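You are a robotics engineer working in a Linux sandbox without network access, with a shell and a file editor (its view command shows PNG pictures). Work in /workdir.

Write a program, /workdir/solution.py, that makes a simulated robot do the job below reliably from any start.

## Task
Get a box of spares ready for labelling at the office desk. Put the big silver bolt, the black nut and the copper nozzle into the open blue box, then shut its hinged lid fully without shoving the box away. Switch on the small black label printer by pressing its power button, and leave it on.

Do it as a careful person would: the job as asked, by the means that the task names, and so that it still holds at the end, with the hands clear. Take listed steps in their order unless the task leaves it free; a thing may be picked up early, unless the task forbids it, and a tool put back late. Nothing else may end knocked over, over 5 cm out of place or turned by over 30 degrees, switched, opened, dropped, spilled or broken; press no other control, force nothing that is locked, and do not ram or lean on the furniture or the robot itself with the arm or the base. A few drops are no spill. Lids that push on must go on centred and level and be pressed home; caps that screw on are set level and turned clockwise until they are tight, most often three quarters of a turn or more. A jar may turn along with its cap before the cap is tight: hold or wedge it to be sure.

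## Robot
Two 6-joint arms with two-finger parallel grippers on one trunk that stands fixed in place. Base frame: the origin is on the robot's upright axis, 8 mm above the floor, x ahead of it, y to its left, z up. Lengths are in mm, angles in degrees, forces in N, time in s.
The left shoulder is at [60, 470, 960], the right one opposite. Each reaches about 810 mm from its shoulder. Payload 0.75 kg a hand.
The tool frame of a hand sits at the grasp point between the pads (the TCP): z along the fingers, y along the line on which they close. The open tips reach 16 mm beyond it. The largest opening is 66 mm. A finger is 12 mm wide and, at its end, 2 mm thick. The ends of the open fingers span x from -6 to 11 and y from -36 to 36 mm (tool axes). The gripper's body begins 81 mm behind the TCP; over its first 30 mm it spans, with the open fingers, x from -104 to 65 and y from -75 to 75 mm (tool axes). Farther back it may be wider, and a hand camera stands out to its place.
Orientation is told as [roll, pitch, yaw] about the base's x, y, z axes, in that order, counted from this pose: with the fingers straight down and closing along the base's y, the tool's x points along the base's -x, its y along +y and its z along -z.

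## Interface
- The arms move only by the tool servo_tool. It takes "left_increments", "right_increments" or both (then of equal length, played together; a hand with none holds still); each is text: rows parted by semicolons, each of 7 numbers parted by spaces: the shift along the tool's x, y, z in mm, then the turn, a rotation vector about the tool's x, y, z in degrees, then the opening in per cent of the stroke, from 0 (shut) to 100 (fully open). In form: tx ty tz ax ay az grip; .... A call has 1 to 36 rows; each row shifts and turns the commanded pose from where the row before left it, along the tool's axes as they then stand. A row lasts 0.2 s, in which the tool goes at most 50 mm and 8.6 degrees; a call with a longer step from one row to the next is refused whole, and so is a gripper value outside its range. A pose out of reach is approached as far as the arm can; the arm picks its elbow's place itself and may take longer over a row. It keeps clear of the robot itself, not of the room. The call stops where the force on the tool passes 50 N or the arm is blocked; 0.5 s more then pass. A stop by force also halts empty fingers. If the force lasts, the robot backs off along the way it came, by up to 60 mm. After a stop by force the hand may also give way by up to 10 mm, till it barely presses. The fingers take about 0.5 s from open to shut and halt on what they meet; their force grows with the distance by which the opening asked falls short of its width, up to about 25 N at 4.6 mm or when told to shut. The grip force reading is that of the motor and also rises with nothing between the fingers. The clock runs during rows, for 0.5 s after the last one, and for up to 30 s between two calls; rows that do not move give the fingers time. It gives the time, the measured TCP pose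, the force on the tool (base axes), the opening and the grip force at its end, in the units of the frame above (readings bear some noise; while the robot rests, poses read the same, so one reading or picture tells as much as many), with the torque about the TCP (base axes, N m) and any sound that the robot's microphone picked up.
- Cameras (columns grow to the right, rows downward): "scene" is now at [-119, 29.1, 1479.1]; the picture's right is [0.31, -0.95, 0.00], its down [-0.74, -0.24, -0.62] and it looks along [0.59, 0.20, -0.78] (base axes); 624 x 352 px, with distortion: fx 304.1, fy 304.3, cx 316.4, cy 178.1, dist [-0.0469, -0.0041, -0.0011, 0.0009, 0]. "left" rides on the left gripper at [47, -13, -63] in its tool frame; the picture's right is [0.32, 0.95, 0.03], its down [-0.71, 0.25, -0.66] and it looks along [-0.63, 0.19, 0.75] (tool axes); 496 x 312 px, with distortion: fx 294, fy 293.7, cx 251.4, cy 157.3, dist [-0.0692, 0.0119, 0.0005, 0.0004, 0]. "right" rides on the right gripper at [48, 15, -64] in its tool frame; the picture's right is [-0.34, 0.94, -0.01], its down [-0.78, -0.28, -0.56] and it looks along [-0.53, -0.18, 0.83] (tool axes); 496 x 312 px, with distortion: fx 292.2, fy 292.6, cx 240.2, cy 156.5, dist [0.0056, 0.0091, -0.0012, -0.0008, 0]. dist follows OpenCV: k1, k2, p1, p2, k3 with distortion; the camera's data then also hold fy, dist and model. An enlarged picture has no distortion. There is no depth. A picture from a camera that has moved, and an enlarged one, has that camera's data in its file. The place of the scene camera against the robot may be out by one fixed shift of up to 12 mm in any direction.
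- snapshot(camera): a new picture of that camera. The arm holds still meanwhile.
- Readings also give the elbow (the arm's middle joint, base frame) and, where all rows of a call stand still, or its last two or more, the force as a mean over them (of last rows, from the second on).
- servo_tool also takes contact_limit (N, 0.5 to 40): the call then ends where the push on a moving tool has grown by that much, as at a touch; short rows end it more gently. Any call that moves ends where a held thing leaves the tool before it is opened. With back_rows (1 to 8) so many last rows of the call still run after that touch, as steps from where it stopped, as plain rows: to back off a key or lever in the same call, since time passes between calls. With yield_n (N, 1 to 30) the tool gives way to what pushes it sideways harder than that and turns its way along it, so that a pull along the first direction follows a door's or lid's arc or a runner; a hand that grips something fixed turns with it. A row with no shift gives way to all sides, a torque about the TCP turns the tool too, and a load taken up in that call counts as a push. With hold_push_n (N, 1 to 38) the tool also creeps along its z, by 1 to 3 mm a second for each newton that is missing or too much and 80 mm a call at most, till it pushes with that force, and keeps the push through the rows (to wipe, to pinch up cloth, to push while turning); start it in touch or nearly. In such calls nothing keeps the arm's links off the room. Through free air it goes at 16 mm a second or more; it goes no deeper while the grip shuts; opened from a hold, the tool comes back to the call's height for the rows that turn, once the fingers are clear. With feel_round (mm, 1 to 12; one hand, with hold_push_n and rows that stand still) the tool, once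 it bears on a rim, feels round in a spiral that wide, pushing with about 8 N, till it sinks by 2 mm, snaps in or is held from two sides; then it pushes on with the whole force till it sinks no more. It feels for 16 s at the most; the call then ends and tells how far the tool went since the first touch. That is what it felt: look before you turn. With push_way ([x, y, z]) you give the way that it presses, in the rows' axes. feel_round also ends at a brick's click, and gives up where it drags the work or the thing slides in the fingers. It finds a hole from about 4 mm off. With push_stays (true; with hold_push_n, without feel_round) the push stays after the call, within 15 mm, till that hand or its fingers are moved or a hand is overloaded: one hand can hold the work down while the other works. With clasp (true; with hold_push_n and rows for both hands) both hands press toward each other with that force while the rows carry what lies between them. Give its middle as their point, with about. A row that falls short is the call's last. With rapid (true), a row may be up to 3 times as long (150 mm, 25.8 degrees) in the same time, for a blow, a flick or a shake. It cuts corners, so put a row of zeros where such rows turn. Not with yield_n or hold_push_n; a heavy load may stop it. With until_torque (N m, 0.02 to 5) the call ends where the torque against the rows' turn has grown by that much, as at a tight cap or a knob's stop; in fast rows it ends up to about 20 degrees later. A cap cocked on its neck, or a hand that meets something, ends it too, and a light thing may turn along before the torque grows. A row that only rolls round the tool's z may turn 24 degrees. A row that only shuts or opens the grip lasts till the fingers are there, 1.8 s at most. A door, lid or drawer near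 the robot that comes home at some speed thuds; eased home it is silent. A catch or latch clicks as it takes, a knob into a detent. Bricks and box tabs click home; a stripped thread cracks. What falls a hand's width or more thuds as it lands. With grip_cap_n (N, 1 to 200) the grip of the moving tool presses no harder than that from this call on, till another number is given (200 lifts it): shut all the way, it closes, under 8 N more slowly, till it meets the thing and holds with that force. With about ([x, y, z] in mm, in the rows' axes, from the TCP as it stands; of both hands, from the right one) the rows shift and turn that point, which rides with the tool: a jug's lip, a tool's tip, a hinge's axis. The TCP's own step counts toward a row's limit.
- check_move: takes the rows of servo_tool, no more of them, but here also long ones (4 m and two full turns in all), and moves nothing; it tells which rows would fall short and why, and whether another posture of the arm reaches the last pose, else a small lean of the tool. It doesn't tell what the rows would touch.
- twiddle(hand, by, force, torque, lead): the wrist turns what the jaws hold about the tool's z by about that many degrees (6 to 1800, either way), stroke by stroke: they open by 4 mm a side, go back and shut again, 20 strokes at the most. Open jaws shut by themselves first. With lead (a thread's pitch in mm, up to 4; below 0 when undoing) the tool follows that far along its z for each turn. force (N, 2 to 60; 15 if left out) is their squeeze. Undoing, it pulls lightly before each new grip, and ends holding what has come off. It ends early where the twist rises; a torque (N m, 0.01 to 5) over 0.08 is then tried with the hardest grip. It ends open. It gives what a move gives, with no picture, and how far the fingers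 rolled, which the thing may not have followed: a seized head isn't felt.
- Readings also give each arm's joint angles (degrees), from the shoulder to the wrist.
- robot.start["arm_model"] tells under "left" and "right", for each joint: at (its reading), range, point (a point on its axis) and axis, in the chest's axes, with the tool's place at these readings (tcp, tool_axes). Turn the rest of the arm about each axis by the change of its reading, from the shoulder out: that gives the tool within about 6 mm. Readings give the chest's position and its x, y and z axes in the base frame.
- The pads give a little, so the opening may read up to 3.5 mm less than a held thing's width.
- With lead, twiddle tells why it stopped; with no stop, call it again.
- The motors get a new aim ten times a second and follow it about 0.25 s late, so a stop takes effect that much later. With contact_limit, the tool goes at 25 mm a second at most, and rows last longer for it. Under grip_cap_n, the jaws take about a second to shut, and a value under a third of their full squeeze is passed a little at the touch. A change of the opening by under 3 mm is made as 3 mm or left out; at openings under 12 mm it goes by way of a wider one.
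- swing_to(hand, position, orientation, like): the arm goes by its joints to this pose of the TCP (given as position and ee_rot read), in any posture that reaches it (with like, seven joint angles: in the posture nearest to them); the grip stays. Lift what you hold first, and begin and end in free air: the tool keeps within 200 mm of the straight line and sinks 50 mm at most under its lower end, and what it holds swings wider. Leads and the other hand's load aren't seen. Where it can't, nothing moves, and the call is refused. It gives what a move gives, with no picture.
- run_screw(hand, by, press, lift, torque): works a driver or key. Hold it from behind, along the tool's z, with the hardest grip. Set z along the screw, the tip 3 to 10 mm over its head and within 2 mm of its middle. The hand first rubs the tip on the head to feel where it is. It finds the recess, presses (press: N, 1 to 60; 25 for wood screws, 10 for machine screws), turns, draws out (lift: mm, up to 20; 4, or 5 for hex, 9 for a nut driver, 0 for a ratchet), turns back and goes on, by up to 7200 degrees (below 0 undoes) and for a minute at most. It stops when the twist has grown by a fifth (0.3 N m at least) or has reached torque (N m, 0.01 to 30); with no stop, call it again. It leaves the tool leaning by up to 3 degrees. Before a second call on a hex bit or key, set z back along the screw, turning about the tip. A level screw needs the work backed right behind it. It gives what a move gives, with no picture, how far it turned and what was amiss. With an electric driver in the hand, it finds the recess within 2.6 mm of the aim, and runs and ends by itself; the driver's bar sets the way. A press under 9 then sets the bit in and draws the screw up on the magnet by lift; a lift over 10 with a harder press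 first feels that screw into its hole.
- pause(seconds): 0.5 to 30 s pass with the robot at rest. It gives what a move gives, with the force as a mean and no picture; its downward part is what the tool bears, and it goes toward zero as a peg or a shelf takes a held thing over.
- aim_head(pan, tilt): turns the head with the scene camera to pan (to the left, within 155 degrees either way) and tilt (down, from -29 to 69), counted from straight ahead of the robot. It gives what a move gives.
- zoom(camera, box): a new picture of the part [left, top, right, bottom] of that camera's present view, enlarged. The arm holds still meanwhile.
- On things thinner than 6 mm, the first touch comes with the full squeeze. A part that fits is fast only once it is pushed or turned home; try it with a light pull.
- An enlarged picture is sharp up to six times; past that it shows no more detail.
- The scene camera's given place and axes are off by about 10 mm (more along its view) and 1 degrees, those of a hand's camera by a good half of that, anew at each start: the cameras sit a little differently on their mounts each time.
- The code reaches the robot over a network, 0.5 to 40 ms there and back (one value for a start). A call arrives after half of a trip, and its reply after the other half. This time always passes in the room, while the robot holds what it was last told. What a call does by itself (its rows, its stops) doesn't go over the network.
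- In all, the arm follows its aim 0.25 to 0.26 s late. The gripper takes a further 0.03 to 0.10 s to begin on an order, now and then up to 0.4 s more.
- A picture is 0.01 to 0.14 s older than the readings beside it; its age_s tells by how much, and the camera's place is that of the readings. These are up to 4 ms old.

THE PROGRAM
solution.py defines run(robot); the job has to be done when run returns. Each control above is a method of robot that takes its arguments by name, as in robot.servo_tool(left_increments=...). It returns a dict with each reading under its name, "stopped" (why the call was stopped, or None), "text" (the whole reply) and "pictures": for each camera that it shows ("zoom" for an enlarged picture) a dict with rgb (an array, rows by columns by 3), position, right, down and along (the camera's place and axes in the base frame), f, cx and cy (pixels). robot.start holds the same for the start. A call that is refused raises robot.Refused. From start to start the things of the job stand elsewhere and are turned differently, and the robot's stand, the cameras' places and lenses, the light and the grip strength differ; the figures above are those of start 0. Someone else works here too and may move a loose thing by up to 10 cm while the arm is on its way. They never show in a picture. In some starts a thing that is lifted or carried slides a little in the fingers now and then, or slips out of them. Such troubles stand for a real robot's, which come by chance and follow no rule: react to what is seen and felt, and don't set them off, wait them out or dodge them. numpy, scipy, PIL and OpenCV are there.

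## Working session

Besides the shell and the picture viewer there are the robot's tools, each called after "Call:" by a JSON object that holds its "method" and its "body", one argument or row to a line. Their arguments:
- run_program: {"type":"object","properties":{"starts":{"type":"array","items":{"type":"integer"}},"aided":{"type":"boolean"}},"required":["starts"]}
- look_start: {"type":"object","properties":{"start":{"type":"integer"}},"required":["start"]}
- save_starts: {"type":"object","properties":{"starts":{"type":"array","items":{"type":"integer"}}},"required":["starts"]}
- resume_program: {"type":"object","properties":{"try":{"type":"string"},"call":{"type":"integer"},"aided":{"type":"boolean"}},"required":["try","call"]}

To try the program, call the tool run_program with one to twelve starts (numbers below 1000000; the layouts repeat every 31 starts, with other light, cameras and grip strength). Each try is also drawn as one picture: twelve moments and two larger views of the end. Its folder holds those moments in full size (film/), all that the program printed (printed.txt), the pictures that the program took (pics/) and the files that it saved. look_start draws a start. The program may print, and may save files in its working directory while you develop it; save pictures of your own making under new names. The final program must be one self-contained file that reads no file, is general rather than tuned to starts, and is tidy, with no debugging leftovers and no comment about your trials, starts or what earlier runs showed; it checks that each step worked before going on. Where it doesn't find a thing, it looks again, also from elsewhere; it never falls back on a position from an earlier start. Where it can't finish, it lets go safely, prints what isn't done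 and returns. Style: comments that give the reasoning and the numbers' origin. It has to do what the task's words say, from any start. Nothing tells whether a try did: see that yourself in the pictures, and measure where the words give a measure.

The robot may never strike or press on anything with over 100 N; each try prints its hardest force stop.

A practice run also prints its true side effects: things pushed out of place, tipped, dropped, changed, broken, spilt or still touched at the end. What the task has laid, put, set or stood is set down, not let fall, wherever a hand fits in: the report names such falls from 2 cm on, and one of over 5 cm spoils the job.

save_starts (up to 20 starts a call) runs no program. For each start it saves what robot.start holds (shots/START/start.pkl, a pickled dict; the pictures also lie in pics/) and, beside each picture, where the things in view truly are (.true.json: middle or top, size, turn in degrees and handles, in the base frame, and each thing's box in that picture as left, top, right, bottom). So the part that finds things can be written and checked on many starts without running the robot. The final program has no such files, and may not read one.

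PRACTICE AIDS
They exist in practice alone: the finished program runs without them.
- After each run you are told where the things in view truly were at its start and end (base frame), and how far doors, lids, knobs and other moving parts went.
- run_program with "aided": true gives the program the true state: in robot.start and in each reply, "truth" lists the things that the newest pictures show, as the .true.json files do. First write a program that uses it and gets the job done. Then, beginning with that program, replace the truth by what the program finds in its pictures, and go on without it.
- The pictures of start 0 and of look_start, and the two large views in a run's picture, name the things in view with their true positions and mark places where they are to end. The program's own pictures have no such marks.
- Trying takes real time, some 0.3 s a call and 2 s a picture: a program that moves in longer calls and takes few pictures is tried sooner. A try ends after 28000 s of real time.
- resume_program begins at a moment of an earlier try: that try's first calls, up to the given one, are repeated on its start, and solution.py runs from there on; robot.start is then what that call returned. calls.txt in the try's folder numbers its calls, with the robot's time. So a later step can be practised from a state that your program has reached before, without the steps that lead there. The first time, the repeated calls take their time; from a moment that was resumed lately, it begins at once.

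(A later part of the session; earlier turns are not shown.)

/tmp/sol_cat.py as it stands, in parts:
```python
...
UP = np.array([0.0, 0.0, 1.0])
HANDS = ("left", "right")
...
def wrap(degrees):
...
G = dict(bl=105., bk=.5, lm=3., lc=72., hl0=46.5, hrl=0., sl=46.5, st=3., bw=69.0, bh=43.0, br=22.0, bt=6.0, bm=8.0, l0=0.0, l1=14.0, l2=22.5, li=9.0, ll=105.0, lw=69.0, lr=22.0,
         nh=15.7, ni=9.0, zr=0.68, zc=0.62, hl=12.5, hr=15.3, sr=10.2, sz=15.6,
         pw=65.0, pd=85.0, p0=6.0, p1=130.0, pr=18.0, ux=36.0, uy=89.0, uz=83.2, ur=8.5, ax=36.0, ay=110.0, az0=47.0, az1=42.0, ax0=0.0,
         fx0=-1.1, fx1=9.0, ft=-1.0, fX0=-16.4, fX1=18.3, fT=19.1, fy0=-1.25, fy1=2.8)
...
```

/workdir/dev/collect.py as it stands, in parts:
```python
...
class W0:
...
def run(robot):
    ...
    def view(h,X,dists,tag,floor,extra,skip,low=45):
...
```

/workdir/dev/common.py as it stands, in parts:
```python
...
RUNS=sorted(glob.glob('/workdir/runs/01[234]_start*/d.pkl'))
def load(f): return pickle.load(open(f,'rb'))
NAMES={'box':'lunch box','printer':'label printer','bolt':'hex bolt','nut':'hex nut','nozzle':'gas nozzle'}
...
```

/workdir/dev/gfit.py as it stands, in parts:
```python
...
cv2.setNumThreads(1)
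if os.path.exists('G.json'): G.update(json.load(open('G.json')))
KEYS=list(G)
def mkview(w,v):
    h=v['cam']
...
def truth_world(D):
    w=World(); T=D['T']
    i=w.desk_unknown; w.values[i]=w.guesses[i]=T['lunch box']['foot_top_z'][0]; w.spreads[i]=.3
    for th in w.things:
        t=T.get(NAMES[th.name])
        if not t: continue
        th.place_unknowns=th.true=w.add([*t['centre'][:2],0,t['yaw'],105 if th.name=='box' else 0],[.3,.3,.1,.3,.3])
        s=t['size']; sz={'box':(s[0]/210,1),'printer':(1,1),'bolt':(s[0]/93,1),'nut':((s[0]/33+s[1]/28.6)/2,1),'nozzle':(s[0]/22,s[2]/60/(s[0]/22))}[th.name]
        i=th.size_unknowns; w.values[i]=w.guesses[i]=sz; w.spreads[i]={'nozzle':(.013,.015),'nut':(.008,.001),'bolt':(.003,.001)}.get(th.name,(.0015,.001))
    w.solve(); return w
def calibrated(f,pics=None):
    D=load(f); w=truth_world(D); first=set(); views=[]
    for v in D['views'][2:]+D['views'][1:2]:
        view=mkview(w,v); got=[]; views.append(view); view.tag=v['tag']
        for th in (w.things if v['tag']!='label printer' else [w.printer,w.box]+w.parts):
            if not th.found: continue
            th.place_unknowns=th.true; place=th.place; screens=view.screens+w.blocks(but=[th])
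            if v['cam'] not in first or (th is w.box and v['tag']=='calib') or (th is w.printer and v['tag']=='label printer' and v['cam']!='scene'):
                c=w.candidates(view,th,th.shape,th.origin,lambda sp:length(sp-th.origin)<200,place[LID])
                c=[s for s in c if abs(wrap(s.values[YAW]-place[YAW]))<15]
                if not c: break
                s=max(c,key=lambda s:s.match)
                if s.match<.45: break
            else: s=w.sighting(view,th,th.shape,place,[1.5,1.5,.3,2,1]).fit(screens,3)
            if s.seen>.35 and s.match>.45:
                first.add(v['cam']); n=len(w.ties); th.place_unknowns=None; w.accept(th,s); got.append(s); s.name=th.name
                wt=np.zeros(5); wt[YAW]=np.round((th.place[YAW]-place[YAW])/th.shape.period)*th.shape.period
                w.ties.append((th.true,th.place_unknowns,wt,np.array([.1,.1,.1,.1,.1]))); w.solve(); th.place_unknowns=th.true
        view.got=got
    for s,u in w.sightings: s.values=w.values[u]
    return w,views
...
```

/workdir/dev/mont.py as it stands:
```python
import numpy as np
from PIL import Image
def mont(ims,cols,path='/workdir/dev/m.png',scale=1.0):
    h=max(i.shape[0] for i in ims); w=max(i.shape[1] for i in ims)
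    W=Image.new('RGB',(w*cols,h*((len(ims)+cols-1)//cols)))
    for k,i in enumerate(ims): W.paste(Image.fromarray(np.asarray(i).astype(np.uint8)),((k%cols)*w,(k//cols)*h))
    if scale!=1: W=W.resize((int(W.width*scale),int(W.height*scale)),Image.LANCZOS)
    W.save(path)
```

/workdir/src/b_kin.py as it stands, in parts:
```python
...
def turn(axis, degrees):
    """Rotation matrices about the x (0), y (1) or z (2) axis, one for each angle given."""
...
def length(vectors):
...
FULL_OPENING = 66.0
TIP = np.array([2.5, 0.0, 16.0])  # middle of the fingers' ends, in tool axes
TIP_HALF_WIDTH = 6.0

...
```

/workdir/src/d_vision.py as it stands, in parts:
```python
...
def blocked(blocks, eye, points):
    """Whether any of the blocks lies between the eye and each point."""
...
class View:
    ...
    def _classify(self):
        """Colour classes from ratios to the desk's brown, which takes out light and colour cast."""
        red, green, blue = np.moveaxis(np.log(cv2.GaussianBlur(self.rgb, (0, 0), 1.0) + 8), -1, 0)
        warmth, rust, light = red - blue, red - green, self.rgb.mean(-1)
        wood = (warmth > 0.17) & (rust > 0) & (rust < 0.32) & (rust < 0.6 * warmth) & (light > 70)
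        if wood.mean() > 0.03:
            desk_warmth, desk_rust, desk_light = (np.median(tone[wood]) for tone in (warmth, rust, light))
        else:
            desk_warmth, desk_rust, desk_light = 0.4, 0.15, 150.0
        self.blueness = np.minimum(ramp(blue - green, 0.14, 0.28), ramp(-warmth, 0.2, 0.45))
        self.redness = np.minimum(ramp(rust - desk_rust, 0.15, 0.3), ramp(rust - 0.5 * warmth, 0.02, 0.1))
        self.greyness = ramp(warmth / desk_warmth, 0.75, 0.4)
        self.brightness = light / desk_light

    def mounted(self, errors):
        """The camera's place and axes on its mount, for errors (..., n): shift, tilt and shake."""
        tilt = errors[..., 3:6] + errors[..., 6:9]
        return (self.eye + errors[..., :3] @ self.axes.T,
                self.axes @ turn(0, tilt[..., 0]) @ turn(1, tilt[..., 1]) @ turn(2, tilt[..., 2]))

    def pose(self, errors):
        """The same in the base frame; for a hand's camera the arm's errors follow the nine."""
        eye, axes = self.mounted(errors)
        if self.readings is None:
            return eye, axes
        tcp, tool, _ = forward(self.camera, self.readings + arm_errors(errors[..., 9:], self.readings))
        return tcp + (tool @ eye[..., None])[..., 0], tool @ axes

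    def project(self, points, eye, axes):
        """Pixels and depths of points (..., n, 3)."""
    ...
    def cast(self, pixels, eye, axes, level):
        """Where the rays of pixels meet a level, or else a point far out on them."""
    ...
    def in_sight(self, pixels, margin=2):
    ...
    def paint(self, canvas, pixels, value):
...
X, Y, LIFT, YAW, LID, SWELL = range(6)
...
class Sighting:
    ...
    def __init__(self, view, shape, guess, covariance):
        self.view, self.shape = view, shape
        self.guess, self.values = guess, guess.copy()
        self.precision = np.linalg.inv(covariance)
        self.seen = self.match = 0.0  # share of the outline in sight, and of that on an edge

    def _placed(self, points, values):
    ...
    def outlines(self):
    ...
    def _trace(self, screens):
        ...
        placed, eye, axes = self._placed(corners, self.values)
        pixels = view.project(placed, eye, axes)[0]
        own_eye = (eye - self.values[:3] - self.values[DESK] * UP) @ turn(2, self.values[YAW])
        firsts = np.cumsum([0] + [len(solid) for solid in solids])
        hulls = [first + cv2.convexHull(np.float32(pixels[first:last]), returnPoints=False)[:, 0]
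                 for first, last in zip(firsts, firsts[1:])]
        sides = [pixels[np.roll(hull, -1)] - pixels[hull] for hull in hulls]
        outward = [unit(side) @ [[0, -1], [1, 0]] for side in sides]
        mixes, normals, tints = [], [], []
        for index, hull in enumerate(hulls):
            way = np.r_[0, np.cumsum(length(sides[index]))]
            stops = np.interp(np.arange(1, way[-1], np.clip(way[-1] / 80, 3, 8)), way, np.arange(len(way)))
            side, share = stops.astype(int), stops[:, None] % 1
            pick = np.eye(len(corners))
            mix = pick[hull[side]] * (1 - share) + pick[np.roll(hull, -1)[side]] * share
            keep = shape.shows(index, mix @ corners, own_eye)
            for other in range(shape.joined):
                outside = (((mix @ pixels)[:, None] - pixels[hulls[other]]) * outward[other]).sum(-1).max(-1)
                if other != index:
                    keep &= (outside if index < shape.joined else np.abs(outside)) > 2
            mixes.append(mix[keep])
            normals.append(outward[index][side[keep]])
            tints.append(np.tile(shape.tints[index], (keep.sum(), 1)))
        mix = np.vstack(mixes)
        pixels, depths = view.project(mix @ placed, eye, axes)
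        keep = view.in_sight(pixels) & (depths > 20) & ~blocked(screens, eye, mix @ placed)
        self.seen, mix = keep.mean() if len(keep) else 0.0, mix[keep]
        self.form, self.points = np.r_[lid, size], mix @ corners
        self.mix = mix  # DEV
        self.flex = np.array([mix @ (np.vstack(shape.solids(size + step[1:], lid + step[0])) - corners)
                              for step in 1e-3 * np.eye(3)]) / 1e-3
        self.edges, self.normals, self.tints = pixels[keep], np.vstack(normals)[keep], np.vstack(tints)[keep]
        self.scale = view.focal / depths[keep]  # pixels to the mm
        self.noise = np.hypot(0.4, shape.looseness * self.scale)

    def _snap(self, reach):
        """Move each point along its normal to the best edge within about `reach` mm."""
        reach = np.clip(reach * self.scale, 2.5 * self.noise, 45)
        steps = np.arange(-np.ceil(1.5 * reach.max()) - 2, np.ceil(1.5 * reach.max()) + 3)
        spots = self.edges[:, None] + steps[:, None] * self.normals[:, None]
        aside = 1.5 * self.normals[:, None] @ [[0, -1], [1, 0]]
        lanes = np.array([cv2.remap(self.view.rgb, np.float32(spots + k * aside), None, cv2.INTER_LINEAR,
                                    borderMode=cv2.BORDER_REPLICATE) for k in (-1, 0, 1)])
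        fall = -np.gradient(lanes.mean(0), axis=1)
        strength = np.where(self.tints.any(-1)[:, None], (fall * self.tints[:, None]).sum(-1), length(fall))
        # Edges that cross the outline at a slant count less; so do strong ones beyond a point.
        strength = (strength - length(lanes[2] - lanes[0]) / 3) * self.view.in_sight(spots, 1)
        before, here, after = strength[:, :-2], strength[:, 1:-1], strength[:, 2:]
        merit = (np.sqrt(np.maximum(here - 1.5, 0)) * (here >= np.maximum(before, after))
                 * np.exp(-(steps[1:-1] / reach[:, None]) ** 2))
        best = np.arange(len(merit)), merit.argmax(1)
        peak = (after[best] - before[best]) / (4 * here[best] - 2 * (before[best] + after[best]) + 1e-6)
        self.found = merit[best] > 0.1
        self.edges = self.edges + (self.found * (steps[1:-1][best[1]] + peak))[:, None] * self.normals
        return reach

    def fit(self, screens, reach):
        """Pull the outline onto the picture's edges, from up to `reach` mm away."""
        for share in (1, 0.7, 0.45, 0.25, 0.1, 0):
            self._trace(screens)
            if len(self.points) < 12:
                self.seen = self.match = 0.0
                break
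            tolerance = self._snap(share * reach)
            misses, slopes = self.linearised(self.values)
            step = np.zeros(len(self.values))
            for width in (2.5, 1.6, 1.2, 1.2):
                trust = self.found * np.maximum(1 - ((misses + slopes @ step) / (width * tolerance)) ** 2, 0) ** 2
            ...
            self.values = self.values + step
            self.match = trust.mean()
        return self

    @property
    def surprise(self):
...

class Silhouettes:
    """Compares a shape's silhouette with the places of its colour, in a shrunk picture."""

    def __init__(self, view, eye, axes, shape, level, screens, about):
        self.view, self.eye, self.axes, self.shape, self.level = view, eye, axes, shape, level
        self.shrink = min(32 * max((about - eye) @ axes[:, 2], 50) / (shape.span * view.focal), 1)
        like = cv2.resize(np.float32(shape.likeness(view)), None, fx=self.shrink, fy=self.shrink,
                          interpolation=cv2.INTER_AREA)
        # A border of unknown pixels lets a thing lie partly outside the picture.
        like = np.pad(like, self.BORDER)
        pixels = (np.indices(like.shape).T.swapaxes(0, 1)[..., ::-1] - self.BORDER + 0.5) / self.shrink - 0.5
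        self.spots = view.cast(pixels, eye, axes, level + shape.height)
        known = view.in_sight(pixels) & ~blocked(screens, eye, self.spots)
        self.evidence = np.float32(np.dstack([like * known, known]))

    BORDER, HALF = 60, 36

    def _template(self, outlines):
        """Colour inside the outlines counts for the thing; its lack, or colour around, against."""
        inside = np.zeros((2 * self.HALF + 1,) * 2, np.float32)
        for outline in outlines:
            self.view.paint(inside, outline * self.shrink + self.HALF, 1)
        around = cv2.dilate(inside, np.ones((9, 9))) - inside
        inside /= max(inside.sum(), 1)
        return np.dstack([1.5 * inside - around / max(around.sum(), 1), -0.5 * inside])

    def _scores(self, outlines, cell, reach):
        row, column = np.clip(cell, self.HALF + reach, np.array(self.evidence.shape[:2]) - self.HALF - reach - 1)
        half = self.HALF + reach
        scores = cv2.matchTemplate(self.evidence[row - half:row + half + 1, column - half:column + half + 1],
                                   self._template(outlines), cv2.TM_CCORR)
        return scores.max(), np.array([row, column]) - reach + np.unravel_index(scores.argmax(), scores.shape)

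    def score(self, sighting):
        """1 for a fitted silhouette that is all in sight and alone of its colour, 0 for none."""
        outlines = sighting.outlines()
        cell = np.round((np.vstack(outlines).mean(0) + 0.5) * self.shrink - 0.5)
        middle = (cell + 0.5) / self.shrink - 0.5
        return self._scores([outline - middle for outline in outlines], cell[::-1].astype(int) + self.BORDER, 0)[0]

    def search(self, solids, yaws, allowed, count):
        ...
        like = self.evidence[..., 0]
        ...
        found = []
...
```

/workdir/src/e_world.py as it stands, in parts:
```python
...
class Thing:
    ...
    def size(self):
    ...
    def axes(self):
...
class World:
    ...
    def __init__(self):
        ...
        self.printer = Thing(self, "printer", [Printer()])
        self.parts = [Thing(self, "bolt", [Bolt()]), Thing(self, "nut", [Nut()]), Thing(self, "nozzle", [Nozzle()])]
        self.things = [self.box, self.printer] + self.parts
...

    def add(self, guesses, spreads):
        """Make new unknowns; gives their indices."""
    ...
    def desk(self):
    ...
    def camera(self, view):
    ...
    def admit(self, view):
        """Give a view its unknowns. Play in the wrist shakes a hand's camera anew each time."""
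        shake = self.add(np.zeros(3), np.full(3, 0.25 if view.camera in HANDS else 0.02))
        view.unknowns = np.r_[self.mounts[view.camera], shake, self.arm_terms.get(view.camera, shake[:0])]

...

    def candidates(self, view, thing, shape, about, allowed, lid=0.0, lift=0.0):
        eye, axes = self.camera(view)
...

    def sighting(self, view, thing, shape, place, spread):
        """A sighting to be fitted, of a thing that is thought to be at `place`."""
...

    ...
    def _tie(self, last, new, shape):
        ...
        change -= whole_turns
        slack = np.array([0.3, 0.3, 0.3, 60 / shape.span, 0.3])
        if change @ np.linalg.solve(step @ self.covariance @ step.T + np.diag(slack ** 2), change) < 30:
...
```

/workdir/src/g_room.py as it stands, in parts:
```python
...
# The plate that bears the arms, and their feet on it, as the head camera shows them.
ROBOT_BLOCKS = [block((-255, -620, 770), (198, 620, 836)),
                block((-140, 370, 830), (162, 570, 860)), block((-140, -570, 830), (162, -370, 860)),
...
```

View /workdir/dev/m.png

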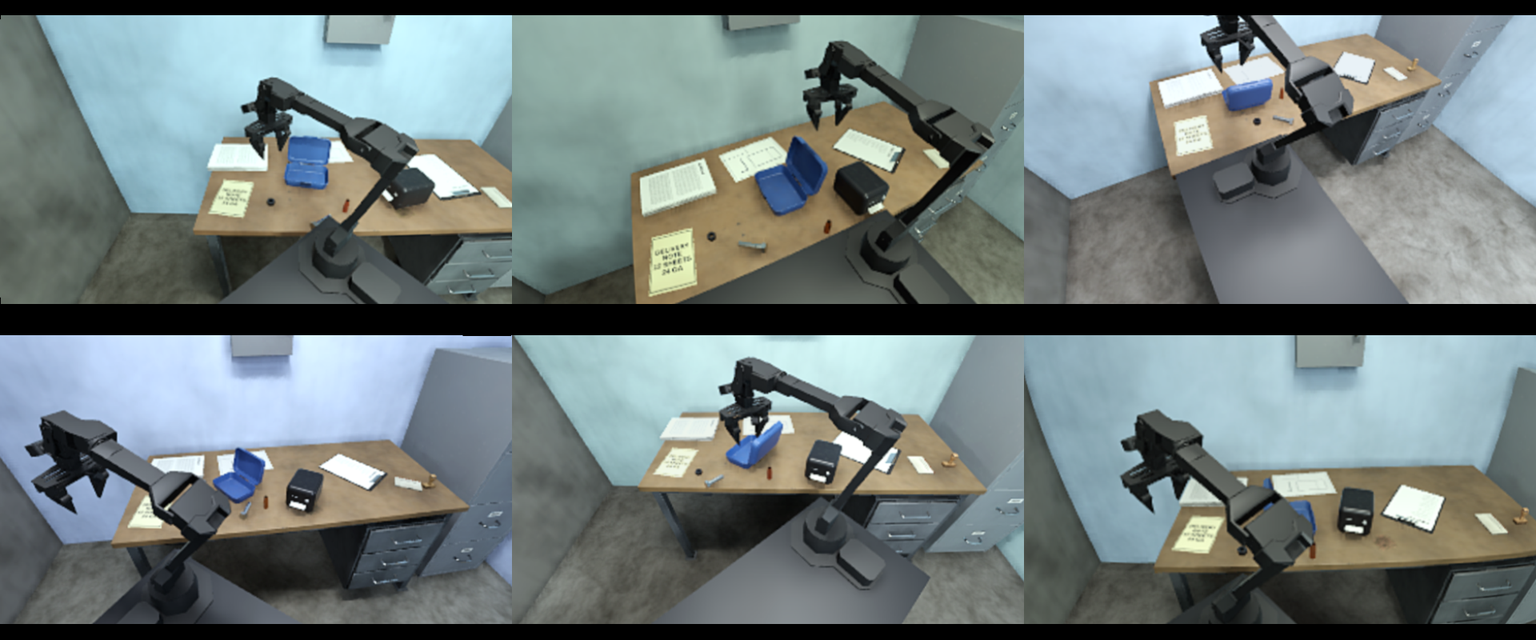

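```bash
cd /workdir/src && grep -o '"z[rc]": [0-9.]*' ../dev/G.json; cp c_shapes.py ../dev/c_shapes_G.py && cat > c_shapes.py <<'E'
# ---------------------------------------------------------------------------- the things' shapes
#
# A shape is a few convex solids in the thing's own axes, with the origin on the desk. The
# measures come from fitting these solids to enlarged pictures; `size` scales them (all over,
# and in length alone), since the things vary by some percent. A solid's tint is the mix of red,
# green and blue that is higher inside its outline than outside; shiny solids have none.

DARK, LIGHT, SHINY = np.full(3, -0.58), np.full(3, 0.58), np.zeros(3)
BLUE, COPPER = np.array([-0.8, -0.1, 0.9]), np.array([0.75, -1.0, -0.2])


def ring(radius, height, corners=16):
    """A regular polygon with a side facing x."""
    angles = (np.arange(corners) + 0.5) * 2 * np.pi / corners
    return np.stack([radius * np.cos(angles), radius * np.sin(angles), np.full(corners, height)], -1)


def prism(radius, bottom, top, corners=16):
    return np.vstack([ring(radius, bottom, corners), ring(radius, top, corners)])


def rounded_solid(half_length, half_width, radius, layers, blunting):
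    """Rounded rectangles at each (inset, height); the corners' radius shrinks with the inset."""
    solid = []
    for inset, height in layers:
        points = ring(radius - blunting * inset, height, 20)
        straight = np.array([half_length, half_width]) - radius - (1 - blunting) * inset
        points[:, :2] += np.sign(points[:, :2]) * straight
        solid.append(points)
    return np.vstack(solid)


def block(low, high):
    """An upright block between two corners, as (middle, axes, half sizes)."""
    low, high = np.array(low, float), np.array(high, float)
    return (low + high) / 2, np.eye(3), (high - low) / 2


def moved_blocks(blocks, axes, origin, scale=1.0):
    return [(origin + axes @ middle * scale, axes @ own, half * scale) for middle, own, half in blocks]


def ramp(values, zero, one):
    return np.clip((values - zero) / (one - zero), 0, 1)


class Shape:
    """Each kind also gives its `span`, the `height` of its middle, `tints`, `solids`, `likeness`."""
    joined = 1       # so many of the first solids share one outline; the rest are details on it
    period = 360     # the turn after which it looks the same again
    looseness = 0.4  # mm by which its true outline may differ from these solids'
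    size_spread = (0.06, 0.001)

    def shows(self, index, points, eye):
        """Which points of a solid's outline can be seen from `eye`, in the thing's axes."""
        return np.full(len(points), True)

    def blocks(self, size, lid):
        return [block(solid.min(0), solid.max(0)) for solid in self.solids(size, lid)[:self.joined]]


class Box(Shape):
    """The hinge runs along x on the +y side; the lid's own axes start from the hinge."""
    tints, joined, span, height, looseness = (BLUE, BLUE), 2, 230.0, 60.0, 0.6
    HALF_LENGTH, HALF_WIDTH, RIM, FLOOR = 105.5, 69.5, 42.0, 3.0
    HINGE, LID_WIDTH, LID_DEPTH = np.array([0.0, 71.0, 44.3]), 141.5, 28.7

    def solids(self, size, lid):
        outline = self.HALF_LENGTH, self.HALF_WIDTH, 26
        tray = rounded_solid(*outline, [(9, 0), (6.7, 7), (0, self.RIM)], 0.4)
        cover = rounded_solid(*outline, [(0.4, 0.6), (3.5, 23.6), (11.2, self.LID_DEPTH)], 0.4)
        cover[:, 1] += self.HALF_WIDTH - self.LID_WIDTH
        return [tray * size[0], (cover @ turn(0, lid) + self.HINGE) * size[0]]

    def shows(self, index, points, eye):
        """Latch and hinge stand out from the plain outline."""
        return (np.abs(points[:, 0]) > 38) & (length((points - self.HINGE)[:, 1:]) > 10)

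    def blocks(self, size, lid):
        """The four walls, then the lid and its latch."""
        x, y, z, front = self.HALF_LENGTH, self.HALF_WIDTH, self.RIM + 1, -self.LID_WIDTH
        walls = [block((-x, -y, 0), (6 - x, y, z)), block((x - 6, -y, 0), (x, y, z)),
                 block((-x, -y - 2, 0), (x, 6 - y, z)), block((-x, y - 6, 0), (x, y + 4, z + 3))]
        cover = [block((-x, front, 0), (x, 0, self.LID_DEPTH)), block((-35, front - 6, 0), (35, front, 10))]
        return moved_blocks(walls + moved_blocks(cover, turn(0, -lid), self.HINGE), np.eye(3), 0, size[0])

    def likeness(self, view):
        return view.blueness


class Printer(Shape):
    """The body, and on its front (-y) the power button and the label that sticks out."""
    tints, span, height, looseness = (DARK, LIGHT, LIGHT), 190.0, 65.0, 0.6
    size_spread = (0.02, 0.001)
    FRONT, BUTTON = -84.8, np.array([35.2, -88.9, 83.8])

    def solids(self, size, lid):
        edge = [(18.8 * (1 - np.cos(a)), 18.8 * (1 - np.sin(a))) for a in np.radians([10, 45, 80])]
        layers = [(inset, z) for inset, drop in edge for z in (13 + drop, 129.7 - drop)]
        button = prism(7.1, 0, 4) @ turn(0, 90.0) + self.BUTTON
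        label = np.array([(x, y, z) for x in (-33, 33) for y, z in ((self.FRONT, 56.5), (-105.5, 47.2))])
        return [solid * size[0] for solid in (rounded_solid(64.1, 84.8, 18.8, layers, 1), button, label)]

    def shows(self, index, points, eye):
        return np.full(len(points), index == 0 or eye[1] < self.FRONT - 0.08 * length(eye))

    def blocks(self, size, lid):
        body, _, label = self.solids(size, lid)
        return [block(body.min(0) * [1, 1, 0], body.max(0)), block(label.min(0), label.max(0))]

    def likeness(self, view):
        dull = np.minimum(view.greyness, ramp(view.brightness, 0.95, 0.7))
        return np.maximum(ramp(view.brightness, 0.5, 0.3), dull) * (1 - view.blueness)


class Part(Shape):
    """A small part, built round its own axis z. It stands on its -z end, or lies along x."""
    slope = 0.0            # of its axis as it lies
    grip_at = 0.0          # place on its axis at which it balances
    periods = (60, 360)    # standing, lying

    def __init__(self, standing):
        self.standing, self.period = standing, self.periods[not standing]
        self.posture = np.eye(3) if standing else turn(1, -90 - self.slope)
        self.height = self.middle(np.ones(2))[2]

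    def own_solids(self, size):
        return [solid * [1, 1, size[1]] * size[0] for solid in self.pieces]

    def middle(self, size):
        return -UP * (np.vstack(self.own_solids(size)) @ self.posture[2]).min()

    def solids(self, size, lid):
        return [solid @ self.posture.T + self.middle(size) for solid in self.own_solids(size)]

    def closing_yaws(self):
        """Turns of the tool against the part at which the fingers close squarely on it."""
        return np.arange(0, 360, 10 if self.standing else 180)


class Nut(Part):
    tints, span, width, periods = (SHINY,) * 3, 36.0, 28.6, (60, 180)
    pieces = prism(16.5, -7.6, 7.6, 6), ring(16.5, 7.6, 6), ring(9, 7.6, 6)
    balls = np.c_[ring(9, 0, 6), np.full(6, 8.0)]

    def closing_yaws(self):
        return 90 + np.arange(0, 360, self.period)

    def likeness(self, view):
        dull = view.greyness * ramp(view.brightness, 1.45, 1.25)  # glare makes it light grey
        return np.maximum(dull, ramp(view.brightness, 0.55, 0.3)) * (1 - view.blueness)


class Bolt(Part):
    """Head, shank, and the head's upper flat."""
    tints, joined, span, width, looseness = (SHINY,) * 3, 2, 70.0, 18.0, 0.7
    slope, grip_at = 4.3, -9.5
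    pieces = prism(17.6, -46, -33.2, 6), prism(9, -33.2, 46.3), prism(17.6, -46, -33.2, 6)[[0, 5, 6, 11]]
    balls = np.array([(0, 0, -36, 17.5)] + [(0, 0, z, 10) for z in range(-20, 41, 12)])

    def likeness(self, view):
        """Only its upper facets are grey; the others mirror the desk."""
        dull = np.maximum(view.greyness, 0.5 * ramp(view.brightness, 0.8, 0.5))
        return dull * (1 - view.blueness)


class Nozzle(Part):
    tints, span, width, periods, size_spread = (COPPER,), 50.0, 22.0, (1, 360), (0.07, 0.08)
    grip_at = -4.0
    pieces = (np.vstack([prism(11, -30, 7), ring(8.4, 30)]),)
    balls = np.array([(0, 0, z, 12) for z in range(-22, 23, 11)])

    def likeness(self, view):
        return view.redness


class Fingers(Shape):
    """Both fingers in tool axes, as wedges; here `lid` is the opening."""
    tints, joined, span, looseness = (DARK, DARK), 2, 60.0, 0.15
    WEDGE = np.array([(x, y, 16) for x in (-2.2, 7.8) for y in (0.3, 1.7)]
                     + [(x, y, -48.4) for x in (-25, 20.7) for y in (6.5, 30.1)])

    def solids(self, size, lid):
        return [(self.WEDGE + [0, lid / 2, 0]) * [1, side, 1] for side in (-1, 1)]

    def shows(self, index, points, eye):
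        return points[:, 2] > -25


E
python - <<'E'
s=open('g_room.py').read()
s=s.replace("block((-255, -620, 770), (198, 620, 836))","block((-255, -607, 775), (181, 607, 838))")
open('g_room.py','w').write(s)
s=open('b_kin.py').read()
s=s.replace("TIP = np.array([2.5,","TIP = np.array([2.5,").replace("TIP_HALF_WIDTH = 6.0","TIP_HALF_WIDTH = 5.5")
open('b_kin.py','w').write(s)
s=open('d_vision.py').read()
s=s.replace("        self.mix = mix  # DEV\n","")
open('d_vision.py','w').write(s)
s=open('e_world.py').read()
s=s.replace('[Bolt()]','[Bolt(False), Bolt(True)]').replace('[Nut()]','[Nut(True), Nut(False)]').replace('[Nozzle()]','[Nozzle(True), Nozzle(False)]')
open('e_world.py','w').write(s)
s=open('../dev/gfit.py').read()
s=s.replace("if os.path.exists('G.json'): G.update(json.load(open('G.json')))\nKEYS=list(G)\n","").replace("0,t['yaw'],105","0,t['yaw']+30*(th.name=='nut'),105")
open('../dev/gfit.py','w').write(s[:s.index('def job')])
E
cd ../dev && cat > v6.py <<'E'
from gfit import *
import matplotlib; matplotlib.use('Agg')
E
python v6.py 2>&1 | tail -1; cat > v6.py <<'E'
from gfit import *
from multiprocessing import Pool
def job(f):
    w,views=calibrated(f); out={'noz':[],'rest':[]}
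    for v in views:
        red,green,blue=np.moveaxis(np.log(cv2.GaussianBlur(v.rgb,(0,0),1.0)+8),-1,0)
        warmth,rust,light=red-blue,red-green,v.rgb.mean(-1)
        wood=(warmth>0.17)&(rust>0)&(rust<0.32)&(rust<0.6*warmth)&(light>70)
        if wood.mean()<.03: print('nowood',f,v.tag); continue
        F=np.dstack([warmth-np.median(warmth[wood]),rust-np.median(rust[wood])])
        for s in v.got:
            if s.name=='nozzle':
                m=np.zeros(rust.shape,np.uint8); v.paint(m,s.outlines()[0],1)
                a=F[cv2.erode(m,np.ones((3,3)))>0]; b=F[(cv2.dilate(m,np.ones((7,7)))==0)&(v.unhidden>0)]
                out['noz'].append(a[np.random.randint(len(a),size=100)]); out['rest'].append(b[np.random.randint(len(b),size=1000)])
    return {k:np.vstack(x) for k,x in out.items()}
with Pool(2) as p: R=p.map(job,RUNS)
im=np.full((600,900,3),255,np.uint8)
im[400::-80]=200; im[:,300::150]=200
for k,c in(('rest',(0,0,255)),('noz',(255,0,0))):
    P=np.vstack([r[k] for r in R]); im[(400-P[:,1]*400).astype(int).clip(0,599),(300+P[:,0]*300).astype(int).clip(0,899)]=c
mont([im],1)
E
python v6.py
```

```text
"zr": 0.754
"zc": 0.634
ModuleNotFoundError: No module named 'matplotlib'
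```

View /workdir/dev/m.png

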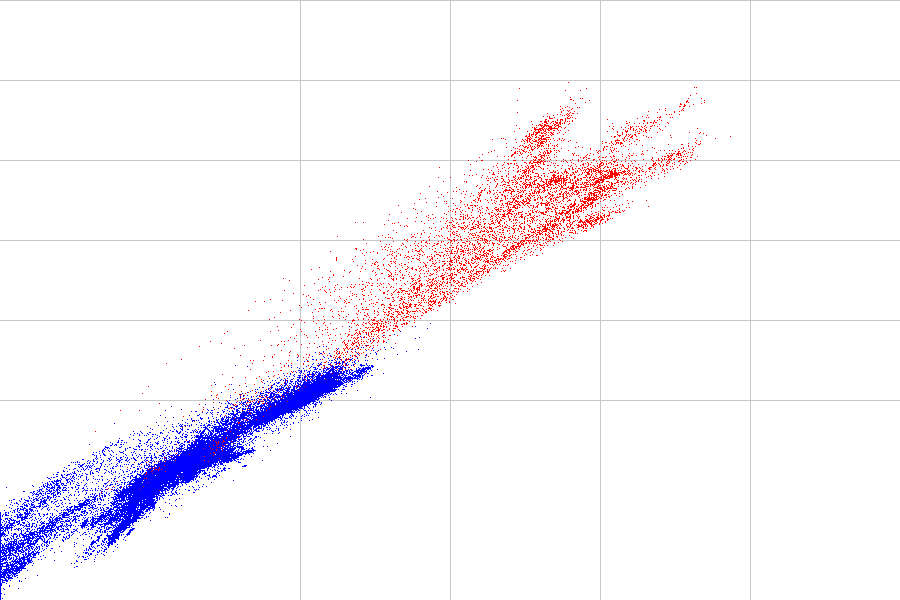

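```bash
cd /workdir/src && python - <<'E'
s=open('d_vision.py').read()
s=s.replace("np.minimum(ramp(rust - desk_rust, 0.15, 0.3), ramp(rust - 0.5 * warmth, 0.02, 0.1))","ramp(rust - desk_rust, 0.1, 0.22)")
s=s.replace("        self.brightness = light / desk_light\n","        self.brightness = light / desk_light\n        self.woodness = (1 - self.greyness) * ramp(self.brightness, 0.15, 0.3) * ramp(self.brightness, 1.5, 1.3)\n")
s=s.replace('''        """The camera's place and axes on its mount, for errors (..., n): shift, tilt and shake."""
        tilt = errors[..., 3:6] + errors[..., 6:9]
        return (self.eye + errors[..., :3] @ self.axes.T,''','''        """The camera's place and axes on its mount, given its lasting and its passing errors."""
        shift, tilt = np.split(errors[..., :6] + errors[..., 6:12], 2, axis=-1)
        return (self.eye + shift @ self.axes.T,''')
s=s.replace("the arm's errors follow the nine","the arm's errors follow those twelve").replace("errors[..., 9:]","errors[..., 12:]")
s=s.replace('''        self.seen = self.match = 0.0  # share of the outline in sight, and of that on an edge
''','''        self.seen = 0.0    # share of the outline that is in sight
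        self.match = 0.0   # share of that which lies on edges
        self.detail = 0.4  # the same for the details alone; middling while none are in sight
        self.colour = 0.0  # how well the silhouette covers the thing's colour
''')
s=s.replace("mixes, normals, tints = [], [], []","mixes, normals, owners = [], [], []").replace("tints.append(np.tile(shape.tints[index], (keep.sum(), 1)))","owners += [index] * keep.sum()")
s=s.replace("self.edges, self.normals, self.tints = pixels[keep], np.vstack(normals)[keep], np.vstack(tints)[keep]","self.edges, self.normals, self.owners = pixels[keep], np.vstack(normals)[keep], np.array(owners, int)[keep]")
s=s.replace("        strength = np.where(self.tints.any(-1)[:, None], (fall * self.tints[:, None]).sum(-1), length(fall))","        tints = np.array(self.shape.tints)[self.owners, None]\n        strength = np.where(tints.any(-1), (fall * tints).sum(-1), length(fall))")
s=s.replace('''            self.match = trust.mean()
''','''            self.match = trust.mean()
            if np.sum(self.owners >= self.shape.joined) > 8:
                self.detail = trust[self.owners >= self.shape.joined].mean()
''')
a=s.index("class Silhouettes")
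s=s[:a]+'''class Silhouettes:
    """Compares a shape's silhouette with the places of its colour, in a shrunk picture."""
    SPAN, HALF = 32, 36  # pixels to which the thing is shrunk, and half the side of a template
    BORDER = 60          # unknown pixels all round, so that a thing may lie partly outside

    def __init__(self, view, eye, axes, shape, about, screens):
        self.view, self.eye, self.axes, self.shape = view, eye, axes, shape
        depth = max((about + shape.height * UP - eye) @ axes[:, 2], 60)
        self.shrink = min(self.SPAN * depth / (shape.span * view.focal), 1)
        ground = np.maximum(view.woodness, view.blueness)
        like, self.ground = (np.pad(cv2.resize(np.float32(layer), None, fx=self.shrink, fy=self.shrink,
                                               interpolation=cv2.INTER_AREA), self.BORDER)
                             for layer in (shape.likeness(view), ground))
        pixels = (np.dstack(np.indices(like.shape)[::-1]) - self.BORDER + 0.5) / self.shrink - 0.5
        self.spots = view.cast(pixels, eye, axes, about[2] + shape.height)
        known = view.in_sight(pixels) & ~blocked(screens, eye, self.spots)
        self.evidence = np.float32(np.dstack([like * known, known]))

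    def _template(self, outlines):
        """Colour inside the outlines counts for the thing; its lack, or colour around, against."""
        inside = np.zeros((2 * self.HALF + 1,) * 2, np.float32)
        for outline in outlines:
            self.view.paint(inside, outline * self.shrink + self.HALF, 1)
        around = cv2.dilate(inside, np.ones((9, 9))) - inside
        inside /= max(inside.sum(), 1)
        return np.dstack([1.5 * inside - around / max(around.sum(), 1), -0.5 * inside])

    def _slide(self, outlines, cell, reach):
        """The best score of the outlines within `reach` of a cell, and the cell that has it."""
        half = self.HALF + reach
        row, column = np.clip(cell, half, np.array(self.ground.shape) - half - 1)
        scores = cv2.matchTemplate(self.evidence[row - half:row + half + 1, column - half:column + half + 1],
                                   self._template(outlines), cv2.TM_CCORR)
        return scores.max(), np.array([row, column]) - reach + np.unravel_index(scores.argmax(), scores.shape)

    def score(self, outlines):
        """1 for a silhouette that is all in sight and alone of its colour; -0.5 for bare desk."""
        cell = np.round((np.vstack(outlines).mean(0) + 0.5) * self.shrink - 0.5)
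        middle = (cell + 0.5) / self.shrink - 0.5
        return self._slide([outline - middle for outline in outlines], cell[::-1].astype(int) + self.BORDER, 0)[0]

    def _blobs(self, allowed):
        """Cells in patches of the colour that are about the thing's size and have desk around."""
        like = cv2.morphologyEx(self.evidence[..., 0], cv2.MORPH_TOPHAT, np.ones((2 * self.SPAN,) * 2))
        blobs = cv2.GaussianBlur(like, (0, 0), 6) - cv2.GaussianBlur(like, (0, 0), 16)
        blobs *= allowed(self.spots) * ramp(cv2.GaussianBlur(self.ground, (0, 0), 16), 0.05, 0.6)
        cells = np.argwhere((blobs > 0.04) & (blobs == cv2.dilate(blobs, np.ones((19, 19)))))
        return sorted(cells, key=lambda cell: -blobs[tuple(cell)])[:8]

    def search(self, solids, allowed):
        """The best few (x, y, yaw) among the spots for which `allowed` holds."""
        solids = [np.zeros((1, 3))] + [solid - self.shape.height * UP for solid in solids]
        found = []
        for cell in self._blobs(allowed):
            for _ in range(2):  # again from the better spot, since the perspective changes
                spot, tries = self.spots[tuple(cell)], []
                for yaw in range(0, self.shape.period, 15):
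                    middle, *outlines = (self.view.project(spot + solid @ turn(2, -yaw), self.eye, self.axes)[0]
                                         for solid in solids)
                    tries.append((*self._slide([outline - middle for outline in outlines], cell, 13), yaw))
                cell = max(tries, key=lambda entry: entry[0])[1]
            found += [(score, *self.spots[tuple(cell)][:2], yaw) for score, cell, yaw in tries]
        chosen = []
        for score, x, y, yaw in sorted(found, reverse=True):
            rivals = [other for a, b, other in chosen if np.hypot(x - a, y - b) < 0.6 * self.shape.span]
            if score > -0.1 and all(abs(wrap(yaw - other)) > 120 for other in rivals):
                chosen.append((x, y, yaw))
        return chosen[:8]


'''
open('d_vision.py','w').write(s)
s=open('e_world.py').read()
s=s.replace("shake = self.add(np.zeros(3), np.full(3, 0.25 if view.camera in HANDS else 0.02))","shake = self.add(np.zeros(6), np.repeat([0.5, 0.15] if view.camera in HANDS else [0.1, 0.02], 3))")
a=s.index("    def candidates("); b=s.index("    def sighting(")
s=s[:a]+'''    def _fitted(self, view, thing, silhouettes, place, screens):
        shape = silhouettes.shape
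        sighting = self.sighting(view, thing, shape, place, [100, 100, 1.5 if place[LIFT] > 1 else 0.4, 30, 10])
        sighting.fit(screens, 0.06 * shape.span + 1.5)
        sighting.colour = silhouettes.score(sighting.outlines())
        return sighting

    def recheck(self, view, thing, place=None):
        """A sighting of a thing, fitted from where it is thought to be."""
        place = thing.place if place is None else place
        screens = view.screens + self.blocks(but=[thing])
        silhouettes = Silhouettes(view, *self.camera(view), thing.shape, place[:3] + self.desk * UP, screens)
        return self._fitted(view, thing, silhouettes, place, screens)

    def search(self, view, thing, shape, about, allowed, lid=0.0):
        """Sightings of whatever looks like the thing on the level of `about`."""
        screens = view.screens + self.blocks(but=[thing])
        silhouettes = Silhouettes(view, *self.camera(view), shape, about, screens)
        return [self._fitted(view, thing, silhouettes, [x, y, about[2] - self.desk, yaw, lid], screens)
                for x, y, yaw in silhouettes.search(shape.solids(thing.size, lid)[:shape.joined], allowed)]

'''+s[b:]
s=s.replace("slack = np.array([0.3, 0.3, 0.3, 60 / shape.span, 0.3])","slack = np.array([0.4, 0.4, 0.4, 60 / shape.span, 0.3]) * (4 if isinstance(shape, Bolt) else 1)")
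open('e_world.py','w').write(s)
E
cd ../dev && cat > t_det.py <<'E'
# search every thing/shape in every view with calibrated cameras; list true and false hypotheses
from gfit import *
from multiprocessing import Pool
def job(f):
    w,views=calibrated(f); out=[]
    for vi,v in enumerate(views):
        if not v.got: continue
        eye,axes=w.camera(v); about=v.cast(v.size/2,eye,axes,w.desk)
        if length(about-eye)>1500: continue
        for th in w.things:
            if not th.found: continue
            r=w.recheck(v,th); c=[(-1,r)]
            for k,sh in enumerate(th.shapes):
                c+=[(k,s) for s in w.search(v,th,sh,th.origin*[1,1,0]+w.desk*UP if r.seen>.3 else about,lambda sp:length(sp-w.box.origin)<600,105*(th is w.box))]
            for k,s in c:
                if s.seen==0: continue
                P=s.shape.period
                out.append((f[23:26],vi,v.camera[0],v.tag,th.name,k,length(s.values[:2]-th.place[:2]),abs(wrap((s.values[3]-th.place[3])*360/P))*P/360,s.seen,s.match,s.colour,s.detail,s.surprise,np.median(s.scale),r.seen))
    return out
with Pool(2) as p: R=sum(p.map(job,RUNS),[])
pickle.dump(R,open('/tmp/det.pkl','wb'))
E
time python t_det.py; cat > t_det2.py <<'E'
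from common import *
R=load('/tmp/det.pkl'); ims=[]
for n in NAMES:
    im=np.full((400,600,3),255,np.uint8); im[::40]=220; im[:,::40]=220; im[:,200]=0; im[200]=0
    cv2.putText(im,n,(5,20),0,.7,(0,0,0))
    for r in R:
        if r[4]!=n or r[8]<.3: continue
        near=r[6]<(30 if n in('box','printer') else 12)
        c=(0,170,0) if near and r[7]<20 and r[5]<1 else (255,160,0) if near else (255,0,0)
        cv2.circle(im,(int(200+r[10]*400),int(400-r[9]*400)),3 if r[8]>.6 else 1,c,-1 if r[13]>.9 else 1)
    ims.append(im)
mont(ims,3)
E
python t_det2.py
```

```text
multiprocessing.pool.RemoteTraceback: 
"""
Traceback (most recent call last):
  File "/workdir/dev/t_det.py", line 5, in job
    w,views=calibrated(f); out=[]
            ~~~~~~~~~~^^^
  File "/workdir/dev/gfit.py", line 29, in calibrated
    c=w.candidates(view,th,th.shape,th.origin,lambda sp:length(sp-th.origin)<200,place[LID])
      ^^^^^^^^^^^^
AttributeError: 'World' object has no attribute 'candidates'
"""

The above exception was the direct cause of the following exception:

Traceback (most recent call last):
  File "/workdir/dev/t_det.py", line 20, in <module>
    with Pool(2) as p: R=sum(p.map(job,RUNS),[])
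                             ~~~~~^^^^^^^^^^
AttributeError: 'World' object has no attribute 'candidates'

real	0m0.547s
user	0m0.478s
sys	0m0.097s
Traceback (most recent call last):
  File "/workdir/dev/t_det2.py", line 2, in <module>
    R=load('/tmp/det.pkl'); ims=[]
  File "/workdir/dev/common.py", line 8, in load
    def load(f): return pickle.load(open(f,'rb'))
                                    ~~~~^^^^^^^^
FileNotFoundError: [Errno 2] No such file or directory: '/tmp/det.pkl'
```

View /workdir/dev/m.png

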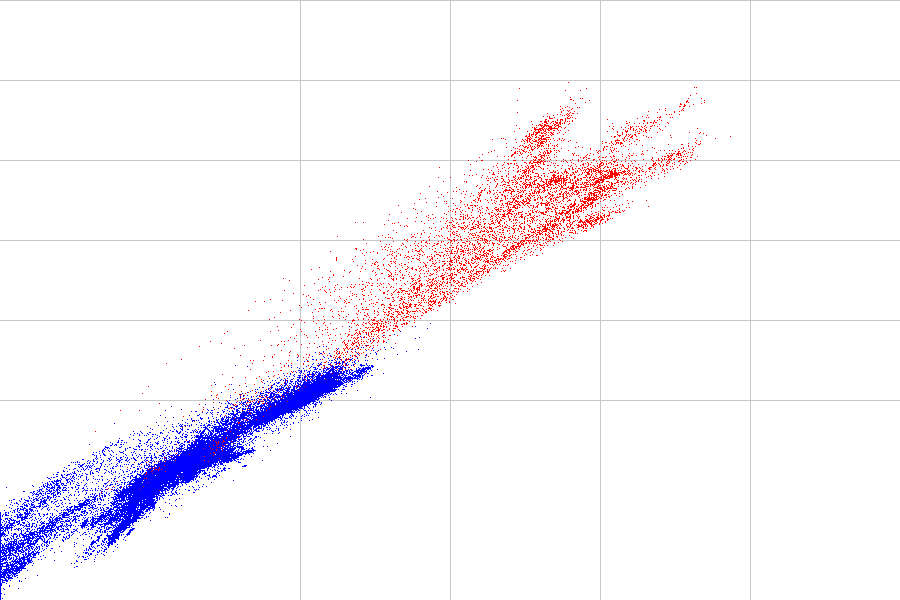

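```bash
cd /workdir/dev && sed -i 's/w.candidates(/w.search(/; s/if s.seen>.35 and s.match>.45:/if s.seen>.45 and s.match>.7:/' gfit.py && time python t_det.py && python t_det2.py && echo ok
```

```text
Still running in the background as job /tmp/bash_jobs.1000/b54c1ae66f1b (pid 3023).
```

```bash
cd /workdir/dev && top -bn1 | head -12; cat > prof.py <<'E'
from gfit import *
import cProfile,pstats
w,views=calibrated(RUNS[0]); v=views[-1]; th=w.parts[0]
cProfile.run("w.search(v,th,th.shape,th.origin,lambda sp:length(sp-w.box.origin)<600)",'/tmp/p')
pstats.Stats('/tmp/p').sort_stats('cumtime').print_stats(14)
E
python prof.py | tail -20 | cut -c1-150
```

```text
top - 01:04:14 up  1:38,  0 users,  load average: 1.26, 1.59, 1.18
Tasks: 86 total, 1 running, 85 sleep, 0 d-sleep, 0 stopped, 0 zombie
%Cpu(s):  0.0 us,  0.0 sy,  0.0 ni,100.0 id,  0.0 wa,  0.0 hi,  0.0 si,  0.0 st 
MiB Mem :   3983.7 total,   3433.8 free,    368.7 used,    401.4 buff/cache     
MiB Swap:      0.0 total,      0.0 free,      0.0 used.   3615.0 avail Mem 

  PID USER      PR  NI    VIRT    RES    SHR S  %CPU  %MEM     TIME+ COMMAND
    1 root      10 -10   65200  13052   9916 S   0.0   0.3   0:17.73 process_a+
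    2 root      20   0       0      0      0 S   0.0   0.0   0:00.00 kthreadd
    3 root      20   0       0      0      0 S   0.0   0.0   0:00.00 pool_work+
    4 root       0 -20       0      0      0 I   0.0   0.0   0:00.00 kworker/R+
    5 root       0 -20       0      0      0 I   0.0   0.0   0:00.00 kworker/R+
   Ordered by: cumulative time
   List reduced from 247 to 14 due to restriction <14>

   ncalls  tottime  percall  cumtime  percall filename:lineno(function)
        1    0.000    0.000    1.268    1.268 {built-in method builtins.exec}
        1    0.000    0.000    1.268    1.268 <string>:1(<module>)
        1    0.000    0.000    1.268    1.268 /tmp/sol_cat.py:740(search)
       49    0.226    0.005    0.665    0.014 /tmp/sol_cat.py:346(blocked)
        1    0.002    0.002    0.652    0.652 /tmp/sol_cat.py:564(__init__)
        1    0.007    0.007    0.484    0.484 /tmp/sol_cat.py:608(search)
     6283    0.452    0.000    0.452    0.000 {method 'reduce' of 'numpy.ufunc' objects}
      392    0.005    0.000    0.447    0.001 /tmp/sol_cat.py:586(_slide)
      392    0.409    0.001    0.409    0.001 {matchTemplate}
     2201    0.001    0.000    0.222    0.000 {method 'max' of 'numpy.ndarray' objects}
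     2032    0.001    0.000    0.220    0.000 {method 'min' of 'numpy.ndarray' objects}
        8    0.000    0.000    0.131    0.016 /tmp/sol_cat.py:726(_fitted)
```

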